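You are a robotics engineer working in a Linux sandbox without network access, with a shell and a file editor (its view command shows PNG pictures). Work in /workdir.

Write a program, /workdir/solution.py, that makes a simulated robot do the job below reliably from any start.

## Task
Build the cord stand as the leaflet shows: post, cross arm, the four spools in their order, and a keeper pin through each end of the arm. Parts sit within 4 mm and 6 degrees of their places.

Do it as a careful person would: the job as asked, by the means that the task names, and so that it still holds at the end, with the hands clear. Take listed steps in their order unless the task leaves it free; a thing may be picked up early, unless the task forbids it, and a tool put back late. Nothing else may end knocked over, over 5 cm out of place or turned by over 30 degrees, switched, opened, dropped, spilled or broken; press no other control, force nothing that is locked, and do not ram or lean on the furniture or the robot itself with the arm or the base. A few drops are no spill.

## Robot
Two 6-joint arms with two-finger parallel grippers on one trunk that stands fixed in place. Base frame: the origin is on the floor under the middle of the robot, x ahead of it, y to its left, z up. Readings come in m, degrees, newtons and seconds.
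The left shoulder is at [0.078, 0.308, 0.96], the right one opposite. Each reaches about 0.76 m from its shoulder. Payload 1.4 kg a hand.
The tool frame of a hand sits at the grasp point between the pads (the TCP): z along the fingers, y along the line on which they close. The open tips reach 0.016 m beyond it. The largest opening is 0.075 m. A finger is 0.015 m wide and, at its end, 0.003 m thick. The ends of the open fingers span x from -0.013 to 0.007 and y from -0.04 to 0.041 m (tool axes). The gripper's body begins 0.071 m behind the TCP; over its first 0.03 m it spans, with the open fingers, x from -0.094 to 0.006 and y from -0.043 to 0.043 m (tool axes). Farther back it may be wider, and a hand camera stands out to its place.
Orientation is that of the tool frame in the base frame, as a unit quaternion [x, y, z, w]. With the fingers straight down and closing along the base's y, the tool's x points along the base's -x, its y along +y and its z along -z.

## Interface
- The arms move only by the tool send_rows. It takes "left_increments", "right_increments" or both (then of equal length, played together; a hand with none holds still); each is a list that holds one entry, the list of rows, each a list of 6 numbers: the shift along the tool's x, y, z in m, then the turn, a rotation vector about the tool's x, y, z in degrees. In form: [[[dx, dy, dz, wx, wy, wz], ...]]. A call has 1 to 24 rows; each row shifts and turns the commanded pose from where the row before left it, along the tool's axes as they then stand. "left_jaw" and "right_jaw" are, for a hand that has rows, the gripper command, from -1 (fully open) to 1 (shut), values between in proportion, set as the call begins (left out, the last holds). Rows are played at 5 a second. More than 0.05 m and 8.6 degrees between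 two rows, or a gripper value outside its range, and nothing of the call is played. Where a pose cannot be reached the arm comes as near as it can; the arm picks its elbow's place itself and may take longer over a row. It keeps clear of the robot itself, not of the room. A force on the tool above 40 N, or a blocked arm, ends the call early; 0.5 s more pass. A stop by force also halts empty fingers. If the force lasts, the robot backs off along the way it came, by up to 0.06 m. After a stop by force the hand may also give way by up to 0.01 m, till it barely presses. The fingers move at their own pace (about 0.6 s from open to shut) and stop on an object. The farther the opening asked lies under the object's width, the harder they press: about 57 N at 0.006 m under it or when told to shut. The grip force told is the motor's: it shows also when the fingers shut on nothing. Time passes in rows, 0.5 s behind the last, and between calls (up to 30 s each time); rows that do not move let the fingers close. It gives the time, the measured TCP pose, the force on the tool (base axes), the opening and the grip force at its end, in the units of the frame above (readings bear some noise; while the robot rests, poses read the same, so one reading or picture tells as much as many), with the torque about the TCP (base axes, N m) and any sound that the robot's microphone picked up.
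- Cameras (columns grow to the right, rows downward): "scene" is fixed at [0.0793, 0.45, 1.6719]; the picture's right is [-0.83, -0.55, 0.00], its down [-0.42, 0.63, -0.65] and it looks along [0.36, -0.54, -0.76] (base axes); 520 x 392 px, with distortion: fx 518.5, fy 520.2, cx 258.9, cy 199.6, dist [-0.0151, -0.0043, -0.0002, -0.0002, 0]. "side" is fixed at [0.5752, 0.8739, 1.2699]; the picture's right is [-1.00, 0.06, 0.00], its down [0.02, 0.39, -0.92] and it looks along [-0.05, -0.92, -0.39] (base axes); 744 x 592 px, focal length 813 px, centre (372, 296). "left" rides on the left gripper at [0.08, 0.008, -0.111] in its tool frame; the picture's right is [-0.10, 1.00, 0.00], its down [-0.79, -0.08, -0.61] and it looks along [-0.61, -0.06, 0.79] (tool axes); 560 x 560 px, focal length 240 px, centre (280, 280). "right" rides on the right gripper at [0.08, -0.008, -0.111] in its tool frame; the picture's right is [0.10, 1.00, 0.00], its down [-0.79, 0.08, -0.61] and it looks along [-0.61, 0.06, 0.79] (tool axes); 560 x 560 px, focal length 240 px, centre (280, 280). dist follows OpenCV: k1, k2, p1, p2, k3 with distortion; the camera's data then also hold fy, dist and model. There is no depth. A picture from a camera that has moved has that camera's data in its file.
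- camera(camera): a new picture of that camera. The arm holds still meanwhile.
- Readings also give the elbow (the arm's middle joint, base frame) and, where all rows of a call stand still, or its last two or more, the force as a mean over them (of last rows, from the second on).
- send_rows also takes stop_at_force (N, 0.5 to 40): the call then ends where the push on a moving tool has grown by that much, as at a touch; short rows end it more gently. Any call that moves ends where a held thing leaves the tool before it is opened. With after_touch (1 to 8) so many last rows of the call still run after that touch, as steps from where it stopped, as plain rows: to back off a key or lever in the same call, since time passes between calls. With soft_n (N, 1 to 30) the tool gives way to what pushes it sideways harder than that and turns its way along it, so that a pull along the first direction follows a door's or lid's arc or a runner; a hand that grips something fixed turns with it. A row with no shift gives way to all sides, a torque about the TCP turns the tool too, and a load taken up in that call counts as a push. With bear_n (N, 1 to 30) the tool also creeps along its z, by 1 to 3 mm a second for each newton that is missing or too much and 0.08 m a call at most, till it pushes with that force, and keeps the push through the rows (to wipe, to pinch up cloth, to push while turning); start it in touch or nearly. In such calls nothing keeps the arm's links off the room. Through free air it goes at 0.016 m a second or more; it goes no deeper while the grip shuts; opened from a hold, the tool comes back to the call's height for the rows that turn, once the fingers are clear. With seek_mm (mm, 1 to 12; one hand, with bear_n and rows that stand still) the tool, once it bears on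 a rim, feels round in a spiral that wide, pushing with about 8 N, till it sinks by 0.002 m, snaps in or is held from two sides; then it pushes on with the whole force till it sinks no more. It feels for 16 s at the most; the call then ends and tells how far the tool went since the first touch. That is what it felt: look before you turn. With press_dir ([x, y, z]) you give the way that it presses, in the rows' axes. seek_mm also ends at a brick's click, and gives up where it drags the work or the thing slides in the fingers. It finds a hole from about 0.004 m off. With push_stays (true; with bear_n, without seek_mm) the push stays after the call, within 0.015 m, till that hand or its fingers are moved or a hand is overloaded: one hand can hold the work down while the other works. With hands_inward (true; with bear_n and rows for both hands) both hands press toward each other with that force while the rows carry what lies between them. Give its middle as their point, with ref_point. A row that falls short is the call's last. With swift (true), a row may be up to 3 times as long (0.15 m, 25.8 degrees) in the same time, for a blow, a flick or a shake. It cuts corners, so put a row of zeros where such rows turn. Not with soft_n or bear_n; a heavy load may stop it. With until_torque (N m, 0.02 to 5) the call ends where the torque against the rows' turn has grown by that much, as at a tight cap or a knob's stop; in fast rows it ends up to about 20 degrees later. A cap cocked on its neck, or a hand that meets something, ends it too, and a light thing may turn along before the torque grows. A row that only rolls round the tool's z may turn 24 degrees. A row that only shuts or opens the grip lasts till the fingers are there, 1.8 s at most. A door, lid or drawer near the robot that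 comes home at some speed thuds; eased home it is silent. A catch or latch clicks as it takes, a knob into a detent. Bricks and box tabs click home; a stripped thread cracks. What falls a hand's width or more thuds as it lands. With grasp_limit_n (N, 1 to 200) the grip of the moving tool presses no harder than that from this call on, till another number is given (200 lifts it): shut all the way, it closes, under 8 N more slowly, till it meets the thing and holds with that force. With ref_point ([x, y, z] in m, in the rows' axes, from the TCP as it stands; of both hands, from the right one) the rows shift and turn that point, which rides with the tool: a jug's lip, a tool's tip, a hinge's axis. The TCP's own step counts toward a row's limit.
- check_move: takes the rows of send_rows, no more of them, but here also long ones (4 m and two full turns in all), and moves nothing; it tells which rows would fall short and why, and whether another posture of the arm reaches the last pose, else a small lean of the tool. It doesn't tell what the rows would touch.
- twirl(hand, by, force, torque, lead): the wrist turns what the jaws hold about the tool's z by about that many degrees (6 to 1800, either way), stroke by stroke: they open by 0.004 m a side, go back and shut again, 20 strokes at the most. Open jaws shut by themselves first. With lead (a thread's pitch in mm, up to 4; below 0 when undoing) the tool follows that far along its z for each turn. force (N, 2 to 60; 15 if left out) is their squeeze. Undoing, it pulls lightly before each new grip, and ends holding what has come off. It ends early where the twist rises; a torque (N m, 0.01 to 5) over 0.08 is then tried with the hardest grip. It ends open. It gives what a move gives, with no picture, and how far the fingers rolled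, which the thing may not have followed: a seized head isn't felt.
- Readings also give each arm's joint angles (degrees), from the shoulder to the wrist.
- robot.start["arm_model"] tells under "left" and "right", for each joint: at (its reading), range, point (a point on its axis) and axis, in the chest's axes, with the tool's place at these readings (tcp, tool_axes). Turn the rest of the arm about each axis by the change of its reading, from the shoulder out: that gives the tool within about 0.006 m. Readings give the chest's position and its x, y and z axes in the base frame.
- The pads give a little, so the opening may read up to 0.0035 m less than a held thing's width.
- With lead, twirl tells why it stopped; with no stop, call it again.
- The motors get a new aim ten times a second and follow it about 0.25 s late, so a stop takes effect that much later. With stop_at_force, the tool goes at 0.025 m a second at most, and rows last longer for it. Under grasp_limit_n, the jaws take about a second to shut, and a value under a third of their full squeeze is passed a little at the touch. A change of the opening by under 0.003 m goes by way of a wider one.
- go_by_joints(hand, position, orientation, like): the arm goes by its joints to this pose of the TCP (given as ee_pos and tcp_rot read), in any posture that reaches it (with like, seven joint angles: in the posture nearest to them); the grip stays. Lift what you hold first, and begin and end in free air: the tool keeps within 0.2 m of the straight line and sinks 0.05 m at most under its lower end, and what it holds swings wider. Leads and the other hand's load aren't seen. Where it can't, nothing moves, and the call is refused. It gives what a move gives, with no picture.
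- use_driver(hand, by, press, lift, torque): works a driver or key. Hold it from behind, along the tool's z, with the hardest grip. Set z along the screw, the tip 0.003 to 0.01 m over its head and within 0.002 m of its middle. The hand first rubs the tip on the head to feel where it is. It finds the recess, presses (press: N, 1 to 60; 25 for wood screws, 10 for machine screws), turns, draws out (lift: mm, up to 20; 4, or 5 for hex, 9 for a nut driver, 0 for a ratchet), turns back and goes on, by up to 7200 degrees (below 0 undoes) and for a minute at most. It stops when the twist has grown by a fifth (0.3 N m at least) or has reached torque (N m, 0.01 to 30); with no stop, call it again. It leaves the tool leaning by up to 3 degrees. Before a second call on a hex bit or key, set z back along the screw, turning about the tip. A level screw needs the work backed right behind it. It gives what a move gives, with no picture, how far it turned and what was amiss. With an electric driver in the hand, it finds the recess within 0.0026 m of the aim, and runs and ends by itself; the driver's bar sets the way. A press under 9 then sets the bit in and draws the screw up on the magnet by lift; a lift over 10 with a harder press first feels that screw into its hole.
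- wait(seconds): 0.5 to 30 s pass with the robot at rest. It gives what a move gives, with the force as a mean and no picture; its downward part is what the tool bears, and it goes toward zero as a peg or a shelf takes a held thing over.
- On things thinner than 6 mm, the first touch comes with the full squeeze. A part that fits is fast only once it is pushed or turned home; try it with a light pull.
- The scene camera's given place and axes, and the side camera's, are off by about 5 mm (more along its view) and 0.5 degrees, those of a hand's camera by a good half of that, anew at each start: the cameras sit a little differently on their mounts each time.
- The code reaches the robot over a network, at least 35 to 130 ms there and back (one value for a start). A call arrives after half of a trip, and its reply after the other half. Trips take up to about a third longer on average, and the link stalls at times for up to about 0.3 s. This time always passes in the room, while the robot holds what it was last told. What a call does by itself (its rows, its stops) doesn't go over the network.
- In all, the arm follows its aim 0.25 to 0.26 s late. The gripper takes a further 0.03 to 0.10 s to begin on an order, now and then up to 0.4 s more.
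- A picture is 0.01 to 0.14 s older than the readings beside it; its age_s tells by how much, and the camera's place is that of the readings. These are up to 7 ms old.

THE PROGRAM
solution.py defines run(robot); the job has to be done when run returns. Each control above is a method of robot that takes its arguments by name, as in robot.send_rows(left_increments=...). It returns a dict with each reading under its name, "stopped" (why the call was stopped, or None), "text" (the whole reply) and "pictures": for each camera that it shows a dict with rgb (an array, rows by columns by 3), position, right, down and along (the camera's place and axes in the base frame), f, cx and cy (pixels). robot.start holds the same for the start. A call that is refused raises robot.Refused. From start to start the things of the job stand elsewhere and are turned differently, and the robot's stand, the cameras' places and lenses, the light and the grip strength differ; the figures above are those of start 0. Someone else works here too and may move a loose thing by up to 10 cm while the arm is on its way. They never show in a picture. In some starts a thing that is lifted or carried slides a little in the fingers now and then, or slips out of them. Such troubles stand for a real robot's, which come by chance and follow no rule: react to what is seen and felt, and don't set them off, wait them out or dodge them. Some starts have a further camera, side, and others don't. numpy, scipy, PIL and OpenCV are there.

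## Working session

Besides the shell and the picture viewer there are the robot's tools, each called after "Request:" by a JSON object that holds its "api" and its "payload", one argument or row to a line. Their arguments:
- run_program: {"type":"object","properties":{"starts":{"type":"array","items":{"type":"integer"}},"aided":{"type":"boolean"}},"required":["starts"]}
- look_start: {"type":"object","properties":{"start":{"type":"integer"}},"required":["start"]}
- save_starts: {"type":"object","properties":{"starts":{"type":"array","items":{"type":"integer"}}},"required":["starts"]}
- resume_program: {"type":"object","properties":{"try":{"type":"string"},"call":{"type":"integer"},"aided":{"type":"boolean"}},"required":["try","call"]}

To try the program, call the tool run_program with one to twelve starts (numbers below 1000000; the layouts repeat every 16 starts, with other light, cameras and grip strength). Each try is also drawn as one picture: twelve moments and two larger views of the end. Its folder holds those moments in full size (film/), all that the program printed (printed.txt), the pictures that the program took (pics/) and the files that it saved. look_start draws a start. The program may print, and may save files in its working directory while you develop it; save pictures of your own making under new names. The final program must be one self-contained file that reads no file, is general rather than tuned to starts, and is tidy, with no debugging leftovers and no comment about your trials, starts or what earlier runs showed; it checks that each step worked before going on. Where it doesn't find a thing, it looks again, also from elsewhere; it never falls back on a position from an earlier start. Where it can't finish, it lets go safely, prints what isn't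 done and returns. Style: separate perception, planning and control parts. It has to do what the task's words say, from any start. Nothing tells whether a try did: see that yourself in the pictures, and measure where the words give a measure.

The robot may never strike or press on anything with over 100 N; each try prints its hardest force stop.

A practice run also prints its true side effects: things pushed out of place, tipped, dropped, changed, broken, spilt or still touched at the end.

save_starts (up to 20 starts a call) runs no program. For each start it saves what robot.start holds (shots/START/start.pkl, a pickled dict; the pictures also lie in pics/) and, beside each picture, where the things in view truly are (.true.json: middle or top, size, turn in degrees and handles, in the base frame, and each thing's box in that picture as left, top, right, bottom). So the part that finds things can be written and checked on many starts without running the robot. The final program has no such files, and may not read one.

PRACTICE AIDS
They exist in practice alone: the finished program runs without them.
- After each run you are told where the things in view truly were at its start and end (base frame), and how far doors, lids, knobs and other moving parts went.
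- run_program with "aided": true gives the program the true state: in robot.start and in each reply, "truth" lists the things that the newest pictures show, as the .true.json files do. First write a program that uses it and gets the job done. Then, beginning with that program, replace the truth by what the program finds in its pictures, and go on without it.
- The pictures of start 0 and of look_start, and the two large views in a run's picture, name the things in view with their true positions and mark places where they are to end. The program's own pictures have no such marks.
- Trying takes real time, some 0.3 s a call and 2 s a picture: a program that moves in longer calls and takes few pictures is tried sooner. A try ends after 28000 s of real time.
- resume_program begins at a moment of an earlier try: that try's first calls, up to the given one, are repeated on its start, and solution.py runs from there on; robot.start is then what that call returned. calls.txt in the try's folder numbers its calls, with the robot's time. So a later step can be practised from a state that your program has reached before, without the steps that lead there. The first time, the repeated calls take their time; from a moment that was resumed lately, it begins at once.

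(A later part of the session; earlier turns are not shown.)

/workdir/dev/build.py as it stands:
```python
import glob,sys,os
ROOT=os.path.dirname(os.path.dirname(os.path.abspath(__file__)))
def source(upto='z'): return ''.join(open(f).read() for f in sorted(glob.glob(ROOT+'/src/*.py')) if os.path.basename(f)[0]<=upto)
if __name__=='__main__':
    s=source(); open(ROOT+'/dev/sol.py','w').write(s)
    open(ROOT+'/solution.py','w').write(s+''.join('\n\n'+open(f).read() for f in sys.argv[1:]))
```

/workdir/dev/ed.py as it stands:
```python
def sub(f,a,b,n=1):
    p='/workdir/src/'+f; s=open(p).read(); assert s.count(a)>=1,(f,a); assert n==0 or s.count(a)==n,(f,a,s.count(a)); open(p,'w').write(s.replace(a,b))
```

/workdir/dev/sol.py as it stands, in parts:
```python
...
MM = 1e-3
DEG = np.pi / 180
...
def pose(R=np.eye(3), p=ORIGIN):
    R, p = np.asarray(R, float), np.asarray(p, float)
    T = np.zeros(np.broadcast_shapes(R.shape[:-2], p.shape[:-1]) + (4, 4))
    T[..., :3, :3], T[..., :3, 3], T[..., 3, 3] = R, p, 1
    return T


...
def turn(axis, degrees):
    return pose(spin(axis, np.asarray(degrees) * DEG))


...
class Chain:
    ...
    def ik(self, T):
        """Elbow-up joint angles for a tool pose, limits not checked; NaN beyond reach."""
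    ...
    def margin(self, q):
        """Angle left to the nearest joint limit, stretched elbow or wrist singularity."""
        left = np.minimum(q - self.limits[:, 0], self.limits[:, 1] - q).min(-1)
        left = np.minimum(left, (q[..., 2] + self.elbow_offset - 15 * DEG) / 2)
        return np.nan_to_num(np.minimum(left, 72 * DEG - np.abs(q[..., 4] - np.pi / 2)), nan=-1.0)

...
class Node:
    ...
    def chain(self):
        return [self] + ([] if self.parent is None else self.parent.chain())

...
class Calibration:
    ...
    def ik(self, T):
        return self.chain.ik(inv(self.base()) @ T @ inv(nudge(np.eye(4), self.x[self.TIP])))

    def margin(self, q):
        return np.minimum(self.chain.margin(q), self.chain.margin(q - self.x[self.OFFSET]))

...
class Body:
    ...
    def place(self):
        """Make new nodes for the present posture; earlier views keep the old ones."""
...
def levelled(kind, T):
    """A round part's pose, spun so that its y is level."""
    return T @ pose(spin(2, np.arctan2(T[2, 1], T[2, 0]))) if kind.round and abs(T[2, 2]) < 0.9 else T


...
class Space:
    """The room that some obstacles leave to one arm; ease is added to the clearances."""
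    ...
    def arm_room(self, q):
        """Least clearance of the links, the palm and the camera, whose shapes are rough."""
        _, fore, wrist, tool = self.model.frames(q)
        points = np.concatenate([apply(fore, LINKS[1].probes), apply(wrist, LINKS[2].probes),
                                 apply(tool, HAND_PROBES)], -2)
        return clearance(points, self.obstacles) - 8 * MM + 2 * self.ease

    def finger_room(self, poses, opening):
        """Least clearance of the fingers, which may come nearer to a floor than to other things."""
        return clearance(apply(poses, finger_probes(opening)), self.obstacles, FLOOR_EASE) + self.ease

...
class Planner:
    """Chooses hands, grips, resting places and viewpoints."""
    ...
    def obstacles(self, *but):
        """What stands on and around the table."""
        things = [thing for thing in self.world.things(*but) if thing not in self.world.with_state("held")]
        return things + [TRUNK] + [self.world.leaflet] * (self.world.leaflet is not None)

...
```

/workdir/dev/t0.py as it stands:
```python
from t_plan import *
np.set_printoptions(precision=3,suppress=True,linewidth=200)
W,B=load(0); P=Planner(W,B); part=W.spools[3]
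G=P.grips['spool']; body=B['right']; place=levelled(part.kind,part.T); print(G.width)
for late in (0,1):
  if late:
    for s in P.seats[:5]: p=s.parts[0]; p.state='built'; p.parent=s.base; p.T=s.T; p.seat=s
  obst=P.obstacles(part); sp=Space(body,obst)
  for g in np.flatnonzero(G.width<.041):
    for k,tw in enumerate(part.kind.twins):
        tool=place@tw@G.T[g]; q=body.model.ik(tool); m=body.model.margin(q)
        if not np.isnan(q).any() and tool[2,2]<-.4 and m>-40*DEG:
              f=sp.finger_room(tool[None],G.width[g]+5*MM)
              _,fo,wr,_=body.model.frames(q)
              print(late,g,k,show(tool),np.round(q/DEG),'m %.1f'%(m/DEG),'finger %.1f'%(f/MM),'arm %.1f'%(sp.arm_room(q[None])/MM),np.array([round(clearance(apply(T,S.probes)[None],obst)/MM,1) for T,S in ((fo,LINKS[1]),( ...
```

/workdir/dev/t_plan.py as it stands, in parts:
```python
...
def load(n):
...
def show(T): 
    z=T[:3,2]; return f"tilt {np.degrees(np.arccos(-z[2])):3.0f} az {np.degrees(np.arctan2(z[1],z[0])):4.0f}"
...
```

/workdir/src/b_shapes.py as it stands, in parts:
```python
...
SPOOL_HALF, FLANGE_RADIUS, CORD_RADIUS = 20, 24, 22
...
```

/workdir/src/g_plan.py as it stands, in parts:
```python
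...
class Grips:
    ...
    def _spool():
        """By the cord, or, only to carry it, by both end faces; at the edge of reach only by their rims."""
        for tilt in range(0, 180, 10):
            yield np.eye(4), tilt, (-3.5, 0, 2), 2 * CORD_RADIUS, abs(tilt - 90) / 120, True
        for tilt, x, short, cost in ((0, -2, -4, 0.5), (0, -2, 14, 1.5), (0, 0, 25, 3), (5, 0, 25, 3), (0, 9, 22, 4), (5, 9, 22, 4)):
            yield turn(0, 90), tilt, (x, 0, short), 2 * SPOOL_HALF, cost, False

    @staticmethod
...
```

```bash
cd /workdir; cat src/c_colour.py src/d_fit.py
```

```text
# ============================================================================
# PERCEPTION
# ============================================================================
# A pixel's tone is its log brightness, its log red over green and its log blue over green.
# Per material: the usual tone, its spread, and the correlation of the last two.

TONES = {
    TABLE: ((5.17, 0.07, -0.24), (0.24, 0.025, 0.035), -0.3),
    BOARD: ((4.84, -0.22, 0.13), (0.24, 0.035, 0.035), -0.5),
    WOOD: ((4.83, 0.19, -0.37), (0.38, 0.056, 0.077), -0.8),
    PLATE: ((4.45, -0.04, 0.00), (0.25, 0.027, 0.030), -0.2),
    STEEL: ((4.95, -0.03, -0.04), (0.35, 0.036, 0.053), -0.7),
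    HOLE: ((3.30, 0.10, -0.10), (0.45, 0.300, 0.300), 0.0),
    YELLOW: ((4.87, 0.14, -1.02), (0.30, 0.050, 0.210), -0.6),
    HAND: ((4.00, -0.01, -0.06), (0.50, 0.055, 0.075), -0.6),
    RED: ((4.11, 1.08, -0.12), (0.30, 0.120, 0.060), -0.3),
    BLACK: ((3.80, -0.01, -0.03), (0.31, 0.042, 0.058), -0.6),
    BLUE: ((4.28, -0.48, 0.61), (0.32, 0.085, 0.080), -0.7),
    GREEN: ((4.12, -0.76, -0.64), (0.30, 0.110, 0.090), 0.4),
    RED_CORD: ((5.00, 0.45, -0.07), (0.30, 0.110, 0.032), -0.4),
    BLACK_CORD: ((4.78, -0.02, -0.04), (0.38, 0.025, 0.033), -0.3),
    BLUE_CORD: ((5.06, -0.22, 0.29), (0.30, 0.050, 0.055), -0.6),
    GREEN_CORD: ((5.00, -0.36, -0.30), (0.28, 0.070, 0.060), 0.7),
}


def usual_tone(stuff):
    return np.array(TONES[stuff][0], np.float32)


def colour_odds(tones, stuff, shaded=False):
    """Log odds that pixels show this material and not just anything; in shade, colours may be darker."""
    if stuff == ANY:
        return np.zeros(tones.shape[:-1], np.float32)
    _, sigmas, rho = TONES[stuff]
    light, red, blue = np.moveaxis((tones - usual_tone(stuff)) / np.float32(sigmas), -1, 0)
    if shaded and norm(usual_tone(stuff)[1:]) > 0.2:
        light = np.maximum(light, 0.45 * light)
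    off = light ** 2 + red ** 2 + (blue - rho * red) ** 2 / (1 - rho ** 2)
    peak = float(0.05 / np.prod(sigmas) / np.sqrt(1 - rho ** 2))
    return np.log(peak * (1 + off / 4) ** -3.5 + 0.03)


# ----------------------------------------------------------------------------
# Fitting shapes to pictures
# ----------------------------------------------------------------------------

class Node:
    """A rigid frame placed relative to a parent, with the covariance of that placement."""

    def __init__(self, T, parent=None, shape=None, cov=None):
        self.T, self.parent, self.shape, self.cov = T, parent, shape, cov

    def world(self):
        return self.T if self.parent is None else self.parent.world() @ self.T

    def chain(self):
        return [self] + ([] if self.parent is None else self.parent.chain())

    def hang_on(self, parent):
        """Change the parent and stay in place."""
        T = self.world()
        self.parent, self.T = parent, T if parent is None else inv(parent.world()) @ T


def cast(things, origin, rays):
    """Distance, material and index of the thing that each unit ray meets first."""
    depth = np.full(len(rays), np.inf)
    stuff = np.full(len(rays), ANY)
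    owner = np.full(len(rays), -1)
    for index, thing in enumerate(things):
        T = thing.world()
        eye = apply(inv(T), origin)
        to = apply(T, thing.shape.centre) - origin
        near = np.flatnonzero(to @ to - (rays @ to) ** 2 < thing.shape.radius ** 2)
        local = rays[near] @ T[:3, :3]
        for solid in thing.shape.solids if len(near) else ():
            to = solid.centre - eye
            some = np.flatnonzero(to @ to - (local @ to) ** 2 < solid.radius ** 2)
            if len(some):
                t = solid.entry(eye, local[some])
                nearer = t < depth[near[some]]
                hit = near[some[nearer]]
                depth[hit], stuff[hit], owner[hit] = t[nearer], solid.stuff, index
    return depth, stuff, owner


def sample(image, pixels):
    """Bilinear samples of an image at a 2-d array of pixels."""
    pixels = pixels.astype(np.float32)
    return cv2.remap(image, pixels[..., 0], pixels[..., 1], cv2.INTER_LINEAR, borderMode=cv2.BORDER_REPLICATE)


class View:
    """A picture, the node that carries its camera, and the robot's pieces as they then stood."""

    COARSE = 3

    def __init__(self, picture, eye, robot):
        self.eye, self.robot = eye, robot
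        self.f = picture["f"]
        self.centre = np.array([picture["cx"], picture["cy"]]) - 0.5
        rgb = picture["rgb"].astype(np.float32)
        if "dist" in picture:
            lens = np.array([[self.f, 0, self.centre[0]], [0, picture["fy"], self.centre[1]], [0, 0, 1]])
            square = lens.copy()
            square[1, 1] = self.f
            maps = cv2.initUndistortRectifyMap(lens, np.array(picture["dist"], float), None, square,
                                               rgb.shape[1::-1], cv2.CV_32FC1)
            rgb = cv2.remap(rgb, *maps, cv2.INTER_LINEAR, borderMode=cv2.BORDER_REPLICATE)
        self.rgb = rgb
        self.size = np.array(rgb.shape[1::-1])
        log = np.log(cv2.GaussianBlur(rgb, (0, 0), 0.6) + 10)
        self.tones = np.dstack([log.mean(2), log[..., 0] - log[..., 1], log[..., 2] - log[..., 1]])

    def project(self, points):
        """Pixels and depths of world points."""
        T = self.eye.world()
        local = (points - T[:3, 3]) @ T[:3, :3]
        return self.centre + self.f * local[..., :2] / np.maximum(local[..., 2:], 1e-3), local[..., 2]

    def rays(self, pixels):
        """The camera's place and the unit rays through pixels, in the world."""
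        T = self.eye.world()
        flat = (pixels - self.centre) / self.f
        return T[:3, 3], unit(np.concatenate([flat, np.ones_like(flat[..., :1])], -1) @ T[:3, :3].T)

    def inside(self, pixels, border=3):
        return ((pixels >= border) & (pixels <= self.size - 1 - border)).all(-1)

    def expect(self, things):
        """Per pixel: how far off the nearest of these things and of the robot is, and its material."""
        step = self.COARSE
        grid = np.dstack(np.meshgrid(*[np.arange(step // 2, n + step, step) for n in self.size]))
        depth, stuff, _ = cast(things + self.robot, *self.rays(grid.reshape(-1, 2)))
        return [a.reshape(grid.shape[:2]).repeat(step, 0).repeat(step, 1)[:self.size[1], :self.size[0]]
                for a in (depth, stuff)]

    def balance(self, stuff):
        """Take the light's colour and strength out, by where the table and the board are expected."""
        casts, counts = [], []
        for known in (TABLE, BOARD):
            tones = self.tones[::4, ::4][stuff[::4, ::4] == known]
            own, other = (norm((tones - usual_tone(k))[:, 1:]) for k in (known, TABLE + BOARD - known))
            tones = tones[(own < other) & (own < 0.33)]
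            if len(tones) > 30:
                casts.append(np.median(tones, 0) - usual_tone(known))
                counts.append(min(len(tones), 600))
        if casts:
            self.tones -= np.average(casts, 0, counts).astype(np.float32)


class Edges:
    """The edge samples of one thing that a view should show, and where it does show them."""

    def __init__(self, view, thing, scene):
        self.view, self.thing = view, thing
        shape, T = thing.shape, thing.world()
        origin = view.eye.world()[:3, 3]
        sight = unit(apply(inv(T), origin) - shape.points)
        facing1, facing2 = (sight * shape.face1).sum(1), (sight * shape.face2).sum(1)
        keep = ((facing1 > 0) != (facing2 > 0)) | (shape.sharp & (facing1 > 0) & (facing2 > 0))
        keep &= ~shape.marked | (facing1 > 0.25)
        index = np.flatnonzero(keep)
        pixels, depth = view.project(apply(T, shape.points[index]))
        seen = view.inside(pixels) & (depth > 0.03)
        index, pixels = index[seen], pixels[seen]
        points = shape.points[index]
        along = view.project(apply(T, points + 1e-4 * shape.tangents[index]))[0] - pixels
        outward = view.project(apply(T, points + 1e-4 * shape.out[index]))[0] - pixels
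        span = norm(along) * shape.lengths[index] / 1e-4
        normals = unit(along[:, ::-1] * [1, -1])
        normals *= np.where((normals * outward).sum(1) < 0, -1, 1)[:, None]
        rays = view.rays(np.vstack([pixels, pixels - 1.2 * normals, pixels + 2.5 * normals]))[1]
        reach, stuff, owner = (a.reshape(3, -1) for a in cast(scene + view.robot, origin, rays))
        distance = norm(apply(T, points) - origin)
        own, marked = shape.stuff[index], shape.marked[index]
        good = (reach[0] > distance - 1.5 * MM) & (marked | (stuff[2] != own))
        good &= marked | (reach[2] > distance - 4 * MM) & (reach[1] > distance - 20 * MM)
        good &= ~marked | (owner[2] == owner[0]) | (reach[2] > distance)
        self.index, self.points, self.normals = index[good], points[good], normals[good]
        self.inner, self.outer = own[good], stuff[2][good]
        self.weights = np.minimum(span[good], 8) / 8
        self.found = pixels[good]
        self.trust = np.zeros(len(self.index))

    def residuals(self):
        pixels = self.view.project(apply(self.thing.world(), self.points))[0]
        return ((self.found - pixels) * self.normals).sum(1)

    def jacobian(self, free):
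        """Motion of the samples across their edges, in pixels per nudge of each free node."""
        eye = self.view.eye.world()
        points = apply(self.thing.world(), self.points)
        local = apply(inv(eye), points)
        z = local[:, 2:]
        pull = np.c_[self.normals, -(self.normals * local[:, :2]).sum(1, keepdims=True) / z]
        pull = (self.view.f / z * pull) @ eye[:3, :3].T
        J = np.zeros((len(points), 6 * len(free)))
        for i, node in enumerate(free):
            sign = (node in self.thing.chain()) - (node in self.view.eye.chain())
            if sign:
                T = node.world()
                J[:, 6 * i:6 * i + 3] = sign * pull @ T[:3, :3]
                J[:, 6 * i + 3:6 * i + 6] = sign * np.cross(points - T[:3, 3], pull) @ T[:3, :3]
        return J

    def search(self, sigmas):
        """Look across each edge, about as far as its place is uncertain, for the colour step."""
        if not len(self.points):
            return
        view, rows = self.view, np.arange(len(self.points))
        pixels = view.project(apply(self.thing.world(), self.points))[0]
        reach = int(np.clip(2.5 * np.percentile(sigmas, 90), 3, 24)) + 3
        steps = np.arange(-2 * reach, 2 * reach + 1) / 2
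        lines = pixels[:, None] + steps[:, None] * self.normals[:, None]
        side = self.normals[:, None, ::-1] * [1, -1]
        colour = (sample(view.rgb, lines - side) + sample(view.rgb, lines) + sample(view.rgb, lines + side)) / 3
        slope = np.zeros(colour.shape[:2])
        slope[:, 2:-2] = norm(colour[:, 4:] - colour[:, :-4] + colour[:, 3:-1] - colour[:, 1:-3])
        contrast = slope / (colour.mean(2) + 40)
        tones, match = sample(view.tones, lines), np.zeros_like(slope)
        for stuff in np.union1d(self.inner, self.outer):
            sign = (self.inner == stuff).astype(int) - (self.outer == stuff)
            some = np.flatnonzero(sign)
            match[some] += sign[some, None] * colour_odds(tones[some], stuff, shaded=True)
        dark = (self.inner == HOLE) | (self.inner == HAND)
        match[dark] = 8 * (tones[dark, :, :1].mean(1) - tones[dark, :, 0])
        match = np.tanh(match / 3)
        step = np.zeros_like(slope)
        step[:, 5:-5] = (match[:, :-10] + match[:, 2:-8] - match[:, 8:-2] - match[:, 10:]) / 4
        peak = np.zeros(slope.shape, bool)
        peak[:, 5:-5] = (slope[:, 5:-5] >= slope[:, 4:-6]) & (slope[:, 5:-5] > slope[:, 6:-4])
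        plain = ((self.inner == STEEL) | (self.outer == STEEL))[:, None]
        merit = np.clip(np.where(plain, 0.4 + 0.6 * step, 0.05 + step), 0, 1) * np.clip(contrast / 0.3, 0, 1)
        score = peak * merit * np.exp(-0.5 * (steps / (1.0 + 1.5 * sigmas[:, None])) ** 2)
        best = np.clip(score.argmax(1), 1, len(steps) - 2)
        before, at, after = slope[rows, best - 1], slope[rows, best], slope[rows, best + 1]
        offset = steps[best] + np.clip(0.25 * (after - before) / (2 * at - before - after + 1e-6), -0.25, 0.25)
        self.found = pixels + offset[:, None] * self.normals
        self.trust = np.where(score[rows, best] > 0.01, merit[rows, best], 0) * view.inside(self.found, 1)

    def tally(self):
        """The length of outline that was found in its place, and that which should have been."""
        found = (np.abs(self.residuals()) < 1.0) & (self.trust > 0.2)
        faint = np.isin(self.inner, (BLACK, HOLE)) & np.isin(self.outer, (ANY, BLACK, HAND, PLATE))
        faint |= (self.inner == STEEL) & np.isin(self.outer, (HAND, PLATE, BLACK, BLACK_CORD))
        return 8 * self.weights @ found, 8 * self.weights @ np.where(faint & ~found, 0.3, 1)


def support(sets, *things):
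    """Share of the things' expected outline that was found in its place, and its length in pixels."""
    found, total = np.sum([(0, 1e-9)] + [edges.tally() for edges in sets if edges.thing in things], 0)
    return found / total, total


EDGE_NOISE = 0.6


def fit(views, things, scene, free, rounds=5, head_start=None):
    """Move the free nodes until the things' outlines meet the views; the nodes' covariances are priors.

    head_start is a better guess for the first node, with its covariance. Returns the edges as
    last matched, and the covariance of each free node after the fit.
    """
    means = [node.T.copy() for node in free]
    prior = block_diag(*[np.linalg.inv(node.cov) for node in free])
    doubt = block_diag(*[node.cov for node in free])
    if head_start is not None:
        free[0].T = head_start[0]
        doubt[:6, :6] = np.linalg.inv(prior[:6, :6] + np.linalg.inv(head_start[1]))
    sets, information = [], prior
    for _ in range(rounds):
        sets = [Edges(view, thing, scene) for view in views for thing in things]
        J = np.vstack([edges.jacobian(free) for edges in sets])
        sigmas = np.sqrt(((J @ doubt) * J).sum(1))
        for edges, part in zip(sets, np.split(sigmas, np.cumsum([len(e.points) for e in sets])[:-1])):
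            edges.search(part)
        weights = np.concatenate([edges.weights * edges.trust for edges in sets]) / EDGE_NOISE ** 2
        for scale in (1.0, 0.5, 0.25, 0.12):
            residuals = np.concatenate([edges.residuals() for edges in sets])
            w = weights / (1 + (residuals / (0.5 + scale * sigmas)) ** 2) ** 2
            information = prior + J.T @ (J * w[:, None])
            back = np.concatenate([gap(node.T, mean) for node, mean in zip(free, means)])
            x = np.linalg.solve(information, J.T @ (w * residuals) + prior @ back)
            for node, part in zip(free, x.reshape(-1, 6)):
                node.T = nudge(node.T, part)
        doubt = 0.2 * doubt + np.linalg.inv(information)
    after = np.linalg.inv(information)
    return sets, [after[6 * i:6 * i + 6, 6 * i:6 * i + 6] for i in range(len(free))]


def climb(score, mean, cov, rounds=6, count=200):
    """Random search that narrows down on the best-scoring vector; returns it and its score."""
    random, best = np.random.default_rng(1), mean
    for _ in range(rounds):
        trials = np.vstack([best, random.multivariate_normal(mean, cov, count, method="eigh")])
        scores = score(trials)
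        elite = trials[np.argsort(-scores)[:count // 10]]
        best, mean, cov = elite[0], elite.mean(0), 0.15 * cov + np.cov(elite.T)
    return best, scores.max()
```

```bash
cd /workdir; python dev/build.py dev/tail.py; python dev/t0.py | grep -v "m -[1-9][0-9]"; time python dev/t_plan.py 0
```

```text
[0.044 0.044 0.044 0.044 0.044 0.044 0.044 0.044 0.044 0.044 0.044 0.044 0.044 0.044 0.044 0.044 0.044 0.044 0.04  0.04  0.04  0.04  0.04  0.04 ]
0 19 4 tilt  50 az  -11 [ 26.  85.  23.  28. 118.  21.] m -2.6 finger 25.0 arm 0.9 [25.  25.  25.   8.9]
0 20 4 tilt  50 az  -11 [ 27.  79.  33.  25. 118.  21.] m 2.0 finger 25.0 arm -6.1 [25.  25.  25.   1.9]
0 21 3 tilt  55 az  -11 [ 27.  73.  48.  10. 120.  19.] m 9.7 finger 25.0 arm -7.2 [25.  25.  25.   0.8]
0 22 3 tilt  60 az  -10 [ 27.  72.  54.   0. 122.  17.] m 12.7 finger 25.0 arm -7.5 [25.  25.  25.   0.5]
0 22 4 tilt  50 az  -11 [ 26.  86.  17.  33. 118.  21.] m -5.8 finger 25.0 arm 2.8 [25.  25.  25.  10.8]
0 23 3 tilt  55 az  -11 [ 27.  75.  43.  13. 120.  19.] m 7.2 finger 25.0 arm 0.4 [25.  25.  25.   8.4]
1 19 4 tilt  50 az  -11 [ 26.  85.  23.  28. 118.  21.] m -2.6 finger 25.0 arm 0.9 [11.2 24.4 25.   8.9]
1 20 4 tilt  50 az  -11 [ 27.  79.  33.  25. 118.  21.] m 2.0 finger 25.0 arm -6.1 [19.9 25.  25.   1.9]
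1 21 3 tilt  55 az  -11 [ 27.  73.  48.  10. 120.  19.] m 9.7 finger 25.0 arm -7.2 [ 4.7  6.1 11.4  0.8]
1 22 4 tilt  50 az  -11 [ 26.  86.  17.  33. 118.  21.] m -5.8 finger 25.0 arm 2.8 [19.3 25.  25.  10.8]
1 23 3 tilt  55 az  -11 [ 27.  75.  43.  13. 120.  19.] m 7.2 finger 25.0 arm 0.4 [10.8 14.7 18.4  8.4]
layout 0 [ 0.53 -0.07]
   black spool  left  park cost  5.5 w 40 take[tilt  30 az  -30 open 20 c 1.0] give[tilt  40 az   -0 open 20 c 0.4] 1.4s
   green spool  NO WAY 0.8s [169.58   7.16  16.17]
   keeper pin   right fit  cost  4.6 w 13 take[tilt  36 az   66 open 20 c 0.0] give[tilt  60 az  -30 open  5 c 3.8] 2.7s
real	0m20.373s
user	0m20.312s
sys	0m0.098s
```

View /workdir/start0/pics/000_scene.png

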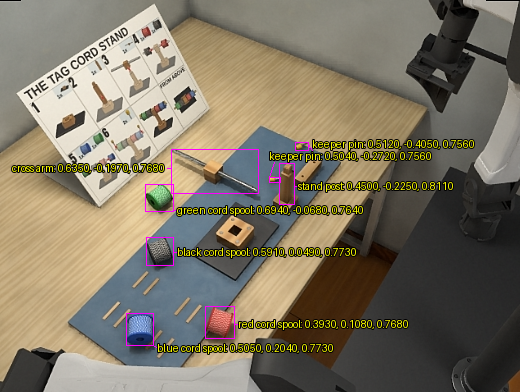

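```bash
cd /workdir; cat > dev/t0b.py <<'EOF'
from t_plan import *
np.set_printoptions(precision=1,suppress=True,linewidth=200)
W,B=load(0); P=Planner(W,B); part=W.spools[3]
body=B['right']; place=levelled(part.kind,part.T)
print(np.degrees(body.chain.limits).T)
print(place, W.board.T[:3,3])
obst=P.obstacles(part); sp=Space(body,obst)
# free search over tool poses: flange grips and cord grips
res=[]
for name,frame,width in (('flange',turn(0,90),.040),('cord',np.eye(4),.044)):
  for tilt in ((-10,-5,0,5,10) if name=='flange' else range(30,151,10)):
    for x in ((-2,4,9,14) if name=='flange' else (-3.5,0,5)):
      for short in ((-4,6,14,18,22,25,28) if name=='flange' else (2,6,9,11)):
        G=frame@turn(1,180+tilt)@pose(p=-np.array((x,0,short))*MM)
        for k in range(0,360,5):
         for flip in (0,180):
          tool=place@turn(2,k)@turn(0,flip)@G
          if tool[2,2]>-.2: continue
          q=body.model.ik(tool); m=body.model.margin(q)
          if m>3*DEG:
              f=sp.finger_room(tool[None],width+5*MM); a=sp.arm_room(q[None])
              if f>0 and a>-3*MM: res.append((name,tilt,x,short,k,show(tool),np.round(q/DEG),round(m/DEG,1),round(f/MM,1),round(a/MM,1)))
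for r in sorted(res,key=lambda r:-min(r[-3],r[-1]+3,r[-2]+2))[:40]: print(*r)
EOF
python dev/t0b.py
```

```text
[[-148.  -88.    2.  -88.    2. -118.]
 [ 173.  118.  175.   88.  178.  118.]]
[[ 0.   1.   0.1  0.7]
 [ 0.1 -0.1  1.  -0.1]
 [ 1.   0.  -0.1  0.8]
 [ 0.   0.   0.   1. ]] [ 0.5 -0.1  0.7]
cord 60 5 11 320 tilt  46 az   31 [ 22.  71.  54.  10.  83. -69.] 12.6 22.3 10.8
cord 60 0 11 320 tilt  46 az   31 [ 22.  71.  54.   9.  83. -70.] 12.8 15.0 9.3
cord 60 5 9 320 tilt  46 az   31 [ 22.  71.  53.  10.  83. -69.] 12.1 16.1 9.4
cord 60 -3.5 11 320 tilt  46 az   31 [ 21.  71.  55.   9.  83. -70.] 13.0 9.9 8.3
cord 100 5 11 315 tilt  45 az    2 [ 19.  68.  64.   4. 102. 107.] 11.3 12.8 11.1
cord 100 -3.5 11 310 tilt  50 az    2 [ 21.  68.  68.  -4. 104. 106.] 12.3 9.0 17.0
cord 100 0 11 315 tilt  45 az    2 [ 20.  68.  63.   5. 102. 107.] 10.9 14.1 14.7
cord 60 0 9 320 tilt  46 az   31 [ 22.  71.  54.   9.  83. -70.] 12.4 8.7 8.0
cord 100 -3.5 9 315 tilt  45 az    2 [ 20.  69.  61.   6. 102. 107.] 10.7 8.7 16.7
cord 100 -3.5 11 315 tilt  45 az    2 [ 20.  69.  62.   6. 102. 107.] 10.6 15.0 17.0
cord 100 0 11 310 tilt  50 az    2 [ 20.  67.  69.  -5. 104. 105.] 12.6 8.3 14.5
cord 100 5 9 320 tilt  40 az    3 [ 19.  71.  55.  15. 100. 108.] 9.9 12.3 9.9
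cord 100 0 9 315 tilt  45 az    2 [ 20.  69.  62.   5. 102. 107.] 10.9 7.8 13.8
cord 100 5 11 320 tilt  40 az    3 [ 19.  70.  56.  15. 100. 108.] 9.8 19.2 10.8
cord 70 -3.5 11 315 tilt  47 az   16 [ 25.  72.  54.   8.  96. -70.] 12.5 8.4 6.5
cord 90 5 11 310 tilt  50 az  -11 [ 23.  68.  65.   2. 115. 109.] 9.5 9.3 17.0
cord 100 0 9 320 tilt  40 az    3 [ 19.  71.  54.  16. 100. 109.] 9.5 13.8 13.8
cord 100 0 11 320 tilt  40 az    3 [ 19.  71.  55.  16. 100. 109.] 9.5 20.7 14.5
cord 100 -3.5 9 320 tilt  40 az    3 [ 20.  72.  53.  16. 101. 109.] 9.2 14.9 16.7
cord 100 -3.5 11 320 tilt  40 az    3 [ 20.  71.  54.  16. 101. 109.] 9.2 21.8 17.0
cord 100 5 11 310 tilt  50 az    2 [ 20.  67.  70.  -5. 103. 105.] 12.9 7.2 11.0
cord 90 0 11 310 tilt  50 az  -11 [ 23.  69.  63.   3. 116. 109.] 9.1 7.9 17.0
cord 60 5 11 315 tilt  50 az   29 [ 23.  69.  62.  -0.  85. -71.] 16.6 15.4 6.0
cord 90 -3.5 11 310 tilt  50 az  -11 [ 24.  69.  62.   4. 116. 109.] 8.9 6.8 17.0
cord 60 5 6 320 tilt  46 az   31 [ 22.  72.  52.  10.  83. -69.] 11.4 6.7 7.3
cord 100 5 9 315 tilt  45 az    2 [ 19.  68.  63.   5. 102. 107.] 11.3 6.5 10.1
cord 100 5 11 325 tilt  35 az    4 [ 18.  74.  45.  27.  98. 109.] 8.1 25.0 10.5
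cord 90 5 9 315 tilt  45 az  -12 [ 22.  70.  57.  13. 113. 110.] 7.8 9.1 17.0
cord 60 -3.5 11 325 tilt  42 az   34 [ 21.  74.  44.  20.  81. -69.] 7.7 16.4 12.6
cord 60 0 11 315 tilt  50 az   29 [ 22.  69.  62.  -1.  85. -72.] 16.7 8.8 4.7
cord 60 5 9 315 tilt  50 az   29 [ 23.  69.  61.  -0.  85. -71.] 16.1 9.6 4.7
cord 90 5 11 315 tilt  45 az  -12 [ 23.  70.  57.  13. 113. 110.] 7.7 15.5 17.0
cord 70 0 11 310 tilt  51 az   15 [ 26.  71.  61.  -2.  99. -71.] 15.9 5.6 4.8
cord 70 0 11 315 tilt  47 az   16 [ 25.  73.  53.   8.  97. -69.] 12.1 11.2 4.6
cord 100 5 9 325 tilt  35 az    4 [ 18.  75.  44.  27.  98. 109.] 7.6 19.0 9.5
cord 60 0 11 325 tilt  42 az   34 [ 21.  75.  44.  20.  81. -68.] 7.4 22.0 13.7
cord 90 0 9 315 tilt  45 az  -12 [ 23.  71.  55.  14. 114. 111.] 7.4 7.6 17.0
cord 70 -3.5 11 320 tilt  42 az   18 [ 24.  76.  43.  19.  94. -68.] 7.3 14.5 14.4
cord 90 0 11 315 tilt  45 az  -12 [ 23.  71.  56.  14. 114. 111.] 7.3 14.0 17.0
cord 100 0 11 325 tilt  35 az    4 [ 19.  75.  43.  28.  98. 110.] 7.3 25.0 14.4
```

```bash
cd /workdir/dev; cat ed.py; python - <<'EOF'
from ed import sub
sub('g_plan.py','''        """By the cord, or, only to carry it, by both end faces; at the edge of reach only by their rims."""
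        for tilt in range(0, 180, 10):
            yield np.eye(4), tilt, (-3.5, 0, 2), 2 * CORD_RADIUS, abs(tilt - 90) / 120, True
        for tilt, x, short, cost in ((0, -2, -4, 0.5), (0, -2, 14, 1.5), (0, 0, 25, 3), (5, 0, 25, 3), (0, 9, 22, 4), (5, 9, 22, 4)):
            yield turn(0, 90), tilt, (x, 0, short), 2 * SPOOL_HALF, cost, False
''','''        """By the cord, at the edge of reach with the fingertips; or, only to carry it, by both end faces."""
        for tilt in range(0, 180, 10):
            yield np.eye(4), tilt, (-3.5, 0, 2), 2 * CORD_RADIUS, abs(tilt - 90) / 120, True
        for tilt in range(45, 136, 15):
            yield np.eye(4), tilt, (0, 0, 9), 2 * CORD_RADIUS, 2 + abs(tilt - 90) / 120, True
        for x, short, cost in ((-2, -4, 0.5), (-2, 14, 1.5), (0, 24, 3)):
            yield turn(0, 90), 0, (x, 0, short), 2 * SPOOL_HALF, cost, False
''')
EOF
cd ..; python dev/build.py dev/tail.py; (python dev/t_plan.py 0 1 2 3 4 5 6 7 > v/p1.txt &) ; python dev/t_plan.py 8 9 10 11 12 13 14 15 > v/p2.txt; sleep 15; cat v/p1.txt v/p2.txt
```

```text
def sub(f,a,b,n=1):
    p='/workdir/src/'+f; s=open(p).read(); assert s.count(a)>=1,(f,a); assert n==0 or s.count(a)==n,(f,a,s.count(a)); open(p,'w').write(s.replace(a,b))
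layout 0 [ 0.53 -0.07]
   black spool  left  fit  cost  2.6 w 44 take[tilt  41 az  -79 open 13 c 0.3] give[tilt  73 az  -32 open 20 c 0.0] 0.2s
   green spool  right fit  cost  4.8 w 44 take[tilt  40 az  -12 open  8 c 1.8] give[tilt  60 az    0 open 20 c 0.0] 0.7s
   keeper pin   right fit  cost  4.6 w 13 take[tilt  36 az   66 open 20 c 0.0] give[tilt  60 az  -30 open  5 c 3.8] 2.5s
layout 1 [ 0.47 -0.03]
   keeper pin   right fit  cost  6.3 w 13 take[tilt  26 az  133 open  8 c 1.2] give[tilt  60 az  -10 open  5 c 4.3] 3.8s
layout 2 [0.47 0.03]
layout 3 [0.42 0.03]
   keeper pin   right fit  cost  5.1 w 13 take[tilt  33 az   79 open 20 c 0.0] give[tilt  60 az  120 open 20 c 3.9] 4.6s
layout 4 [0.42 0.03]
  early before post
   keeper pin   right park cost  4.9 w 13 take[tilt   9 az -167 open 20 c 1.0] give[tilt  10 az  -90 open 20 c 0.0] 6.3s
   blue spool   right fit  cost  2.7 w 44 take[tilt  49 az   -1 open 20 c 0.1] give[tilt  45 az   90 open 20 c 0.0] 0.9s
layout 5 [ 0.47 -0.12]
  early before post
   keeper pin   right park cost  4.3 w 13 take[tilt   8 az -156 open 20 c 0.1] give[tilt  10 az   90 open 20 c 0.0] 6.4s
   keeper pin   right fit  cost  3.9 w 13 take[tilt  40 az   90 open 20 c 0.0] give[tilt  50 az  -30 open  5 c 2.9] 4.0s
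layout 6 [ 0.42 -0.03]
   keeper pin   right park cost  6.3 w 13 take[tilt  46 az   45 open  8 c 1.4] give[tilt  50 az   90 open 20 c 0.5] 4.7s
layout 7 [0.53 0.03]
   keeper pin   right fit  cost  7.1 w 13 take[tilt  11 az  151 open 20 c 0.0] give[tilt  80 az   -0 open  5 c 6.3] 4.5s
layout 8 [0.42 0.03]
   keeper pin   right park cost  4.2 w 13 take[tilt  31 az  104 open 20 c 0.0] give[tilt  30 az   90 open 20 c 0.0] 2.8s
layout 9 [0.42 0.07]
layout 10 [0.53 0.07]
   blue spool   left  park cost  4.5 w 44 take[tilt  41 az  -11 open 20 c 0.0] give[tilt  40 az  -50 open 20 c 0.0] 1.5s
   keeper pin   right fit  cost  5.7 w 13 take[tilt   2 az -179 open 20 c 3.6] give[tilt  90 az   70 open 20 c 1.1] 10.1s
   keeper pin   right park cost 10.1 w 4 take[tilt  51 az   40 open 20 c 0.0] give[tilt  50 az   60 open 20 c 0.0] 6.4s
   keeper pin   left  fit  cost  3.1 w 13 take[tilt  30 az -120 open  8 c 2.5] give[tilt  60 az  -70 open 20 c 0.1] 1.1s
layout 11 [ 0.53 -0.07]
layout 12 [0.42 0.07]
  early before cross arm
   keeper pin   right park cost  8.0 w 13 take[tilt  24 az  -62 open  8 c 4.3] give[tilt  20 az  -60 open 20 c 0.0] 8.7s
   keeper pin   right park cost  4.3 w 13 take[tilt   0 az  102 open 20 c 0.0] give[tilt   0 az  120 open 20 c 0.0] 3.3s
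layout 13 [ 0.47 -0.03]
   keeper pin   right park cost  6.4 w 4 take[tilt  25 az   71 open 20 c 0.1] give[tilt  20 az   30 open 20 c 0.0] 11.0s
   keeper pin   right park cost 11.4 w 4 take[tilt   9 az   89 open  8 c 1.6] give[tilt  14 az  -15 open  8 c 2.2] 11.3s
layout 14 [0.42 0.03]
  early before post
   keeper pin   right park cost  8.9 w 4 take[tilt  51 az  -13 open  8 c 2.1] give[tilt  50 az  -60 open 20 c 0.3] 8.0s
   keeper pin   right park cost 10.2 w 13 take[tilt  19 az   75 open  8 c 4.6] give[tilt  20 az  120 open 20 c 0.0] 4.1s
layout 15 [ 0.42 -0.12]
  early before post
   keeper pin   right park cost  8.6 w 13 take[tilt  14 az -114 open  5 c 4.1] give[tilt  20 az   90 open 20 c 0.0] 4.7s
   keeper pin   right fit  cost  4.5 w 13 take[tilt  28 az  -97 open 20 c 0.0] give[tilt  60 az  -30 open  5 c 3.7] 3.5s
```

Request:
{"api": "run_program", "payload": {
  "starts": [48,52,58,62]
}}

```text
start 48: the program ran to its end; ended at 546 s after 289 calls; force stops 0; side effects: none; picture: runs/012_start48/film.png
truly, at the start (base frame, m): stand post middle [0.45, -0.225, 0.811], turned -90.0 degrees; cross arm middle [0.635, -0.197, 0.768], turned -179.0 degrees; black cord spool middle [0.591, 0.049, 0.773], turned 60.0 degrees; red cord spool middle [0.392, 0.108, 0.768], turned 19.0 degrees; green cord spool middle [0.694, -0.068, 0.764], turned -98.0 degrees; blue cord spool middle [0.505, 0.204, 0.773], turned -49.0 degrees; keeper pin middle [0.504, -0.272, 0.756], turned 132.0 degrees; keeper pin middle [0.512, -0.405, 0.756], turned 158.0 degrees; stand foot middle [0.485, -0.075, 0.767], turned -90.0 degrees; blue work board middle [0.525, -0.075, 0.756], turned -90.0 degrees
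truly, at the end (base frame, m): stand post middle [0.485, -0.075, 0.819], turned -90.0 degrees; cross arm middle [0.485, -0.075, 0.881], turned -90.0 degrees; black cord spool middle [0.486, -0.037, 0.887], turned 90.0 degrees; red cord spool middle [0.485, -0.112, 0.887], turned 90.0 degrees; green cord spool middle [0.782, -0.3, 0.765], turned 90.0 degrees; blue cord spool middle [0.485, -0.152, 0.887], turned -90.0 degrees; keeper pin middle [0.503, -0.271, 0.756], turned 132.0 degrees; keeper pin middle [0.511, -0.404, 0.756], turned 158.0 degrees
Giving up: the green spool can't be reached.
Not in place: green spool, right keeper pin, left keeper pin.

start 52: the program ran to its end; ended at 373 s after 176 calls; force stops 0; side effects: none; picture: runs/012_start52/film.png
truly, at the start (base frame, m): stand post middle [0.35, -0.125, 0.811], turned -90.0 degrees; cross arm middle [0.555, -0.085, 0.766], turned 57.0 degrees; black cord spool middle [0.283, 0.312, 0.768], turned 161.0 degrees; red cord spool middle [0.517, 0.071, 0.773], turned 83.0 degrees; green cord spool middle [0.257, 0.236, 0.764], turned 117.0 degrees; blue cord spool middle [0.368, 0.17, 0.773], turned -162.0 degrees; keeper pin middle [0.438, -0.083, 0.755], turned -76.0 degrees; keeper pin middle [0.253, -0.266, 0.759], turned -71.0 degrees; stand foot middle [0.385, 0.025, 0.767], turned -90.0 degrees; blue work board middle [0.425, 0.025, 0.756], turned -90.0 degrees
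truly, at the end (base frame, m): stand post middle [0.385, 0.025, 0.819], turned -90.0 degrees; cross arm middle [0.385, 0.025, 0.881], turned 90.0 degrees; black cord spool middle [0.385, 0.063, 0.887], turned 90.0 degrees; red cord spool middle [0.386, -0.012, 0.887], turned 90.0 degrees; green cord spool middle [0.257, 0.236, 0.764], turned 117.0 degrees; blue cord spool middle [0.368, 0.17, 0.773], turned -162.0 degrees; keeper pin middle [0.395, -0.264, 0.755], turned 0.0 degrees; keeper pin middle [0.253, -0.266, 0.759], turned -71.0 degrees
truly, parts that move: brown mailer front wall turns from 90 (shut) to 0 (open) degrees: 0 at the start, 0 to 0 on the way, 0 at the end
Giving up: no free path for the left arm.
Not in place: blue spool, green spool, right keeper pin, left keeper pin.

start 58: the program ran to its end; ended at 589 s after 293 calls; force stops 0; side effects: none; picture: runs/012_start58/film.png
truly, at the start (base frame, m): stand post middle [0.45, -0.075, 0.811], turned -90.0 degrees; cross arm middle [0.621, -0.049, 0.768], turned 111.0 degrees; black cord spool middle [0.367, 0.053, 0.764], turned 113.0 degrees; red cord spool middle [0.612, 0.297, 0.773], turned 110.0 degrees; green cord spool middle [0.544, 0.406, 0.771], turned -80.0 degrees; blue cord spool middle [0.687, 0.197, 0.76], turned -109.0 degrees; keeper pin middle [0.468, -0.109, 0.755], turned 107.0 degrees; keeper pin middle [0.577, -0.233, 0.755], turned 125.0 degrees; stand foot middle [0.485, 0.075, 0.767], turned -90.0 degrees; blue work board middle [0.525, 0.075, 0.756], turned -90.0 degrees
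truly, at the end (base frame, m): stand post middle [0.485, 0.075, 0.819], turned -90.0 degrees; cross arm middle [0.485, 0.075, 0.881], turned 90.0 degrees; black cord spool middle [0.485, 0.112, 0.887], turned 90.0 degrees; red cord spool middle [0.485, 0.038, 0.887], turned -90.0 degrees; green cord spool middle [0.486, 0.152, 0.887], turned -90.0 degrees; blue cord spool middle [0.485, -0.002, 0.887], turned 90.0 degrees; keeper pin middle [0.494, -0.214, 0.755], turned 0.0 degrees; keeper pin middle [0.578, -0.233, 0.755], turned 125.0 degrees
Giving up: no free path for the left arm.
Not in place: right keeper pin, left keeper pin.

start 62: the program ran to its end; ended at 147 s after 40 calls; force stops 0; side effects: none; picture: runs/012_start62/film.png
truly, at the start (base frame, m): stand post middle [0.35, -0.125, 0.811], turned -90.0 degrees; cross arm middle [0.571, -0.067, 0.759], turned 122.0 degrees; black cord spool middle [0.255, 0.18, 0.764], turned 165.0 degrees; red cord spool middle [0.332, 0.346, 0.773], turned 146.0 degrees; green cord spool middle [0.387, 0.479, 0.765], turned 9.0 degrees; blue cord spool middle [0.593, 0.129, 0.764], turned 174.0 degrees; keeper pin middle [0.342, -0.088, 0.756], turned -92.0 degrees; keeper pin middle [0.329, -0.18, 0.756], turned 165.0 degrees; stand foot middle [0.385, 0.025, 0.767], turned -90.0 degrees; blue work board middle [0.425, 0.025, 0.756], turned -90.0 degrees
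truly, at the end (base frame, m): stand post middle [0.35, -0.125, 0.811], turned -90.0 degrees; cross arm middle [0.571, -0.067, 0.759], turned 122.0 degrees; black cord spool middle [0.255, 0.18, 0.764], turned 165.0 degrees; red cord spool middle [0.332, 0.346, 0.773], turned 146.0 degrees; green cord spool middle [0.387, 0.479, 0.765], turned 9.0 degrees; blue cord spool middle [0.593, 0.129, 0.764], turned 174.0 degrees; keeper pin middle [0.342, -0.088, 0.756], turned -92.0 degrees; keeper pin middle [0.329, -0.18, 0.756], turned 165.0 degrees
Giving up: the right arm was stopped: out of reach.
Not in place: post, cross arm, red spool, black spool, blue spool, green spool, right keeper pin, left keeper pin.
```

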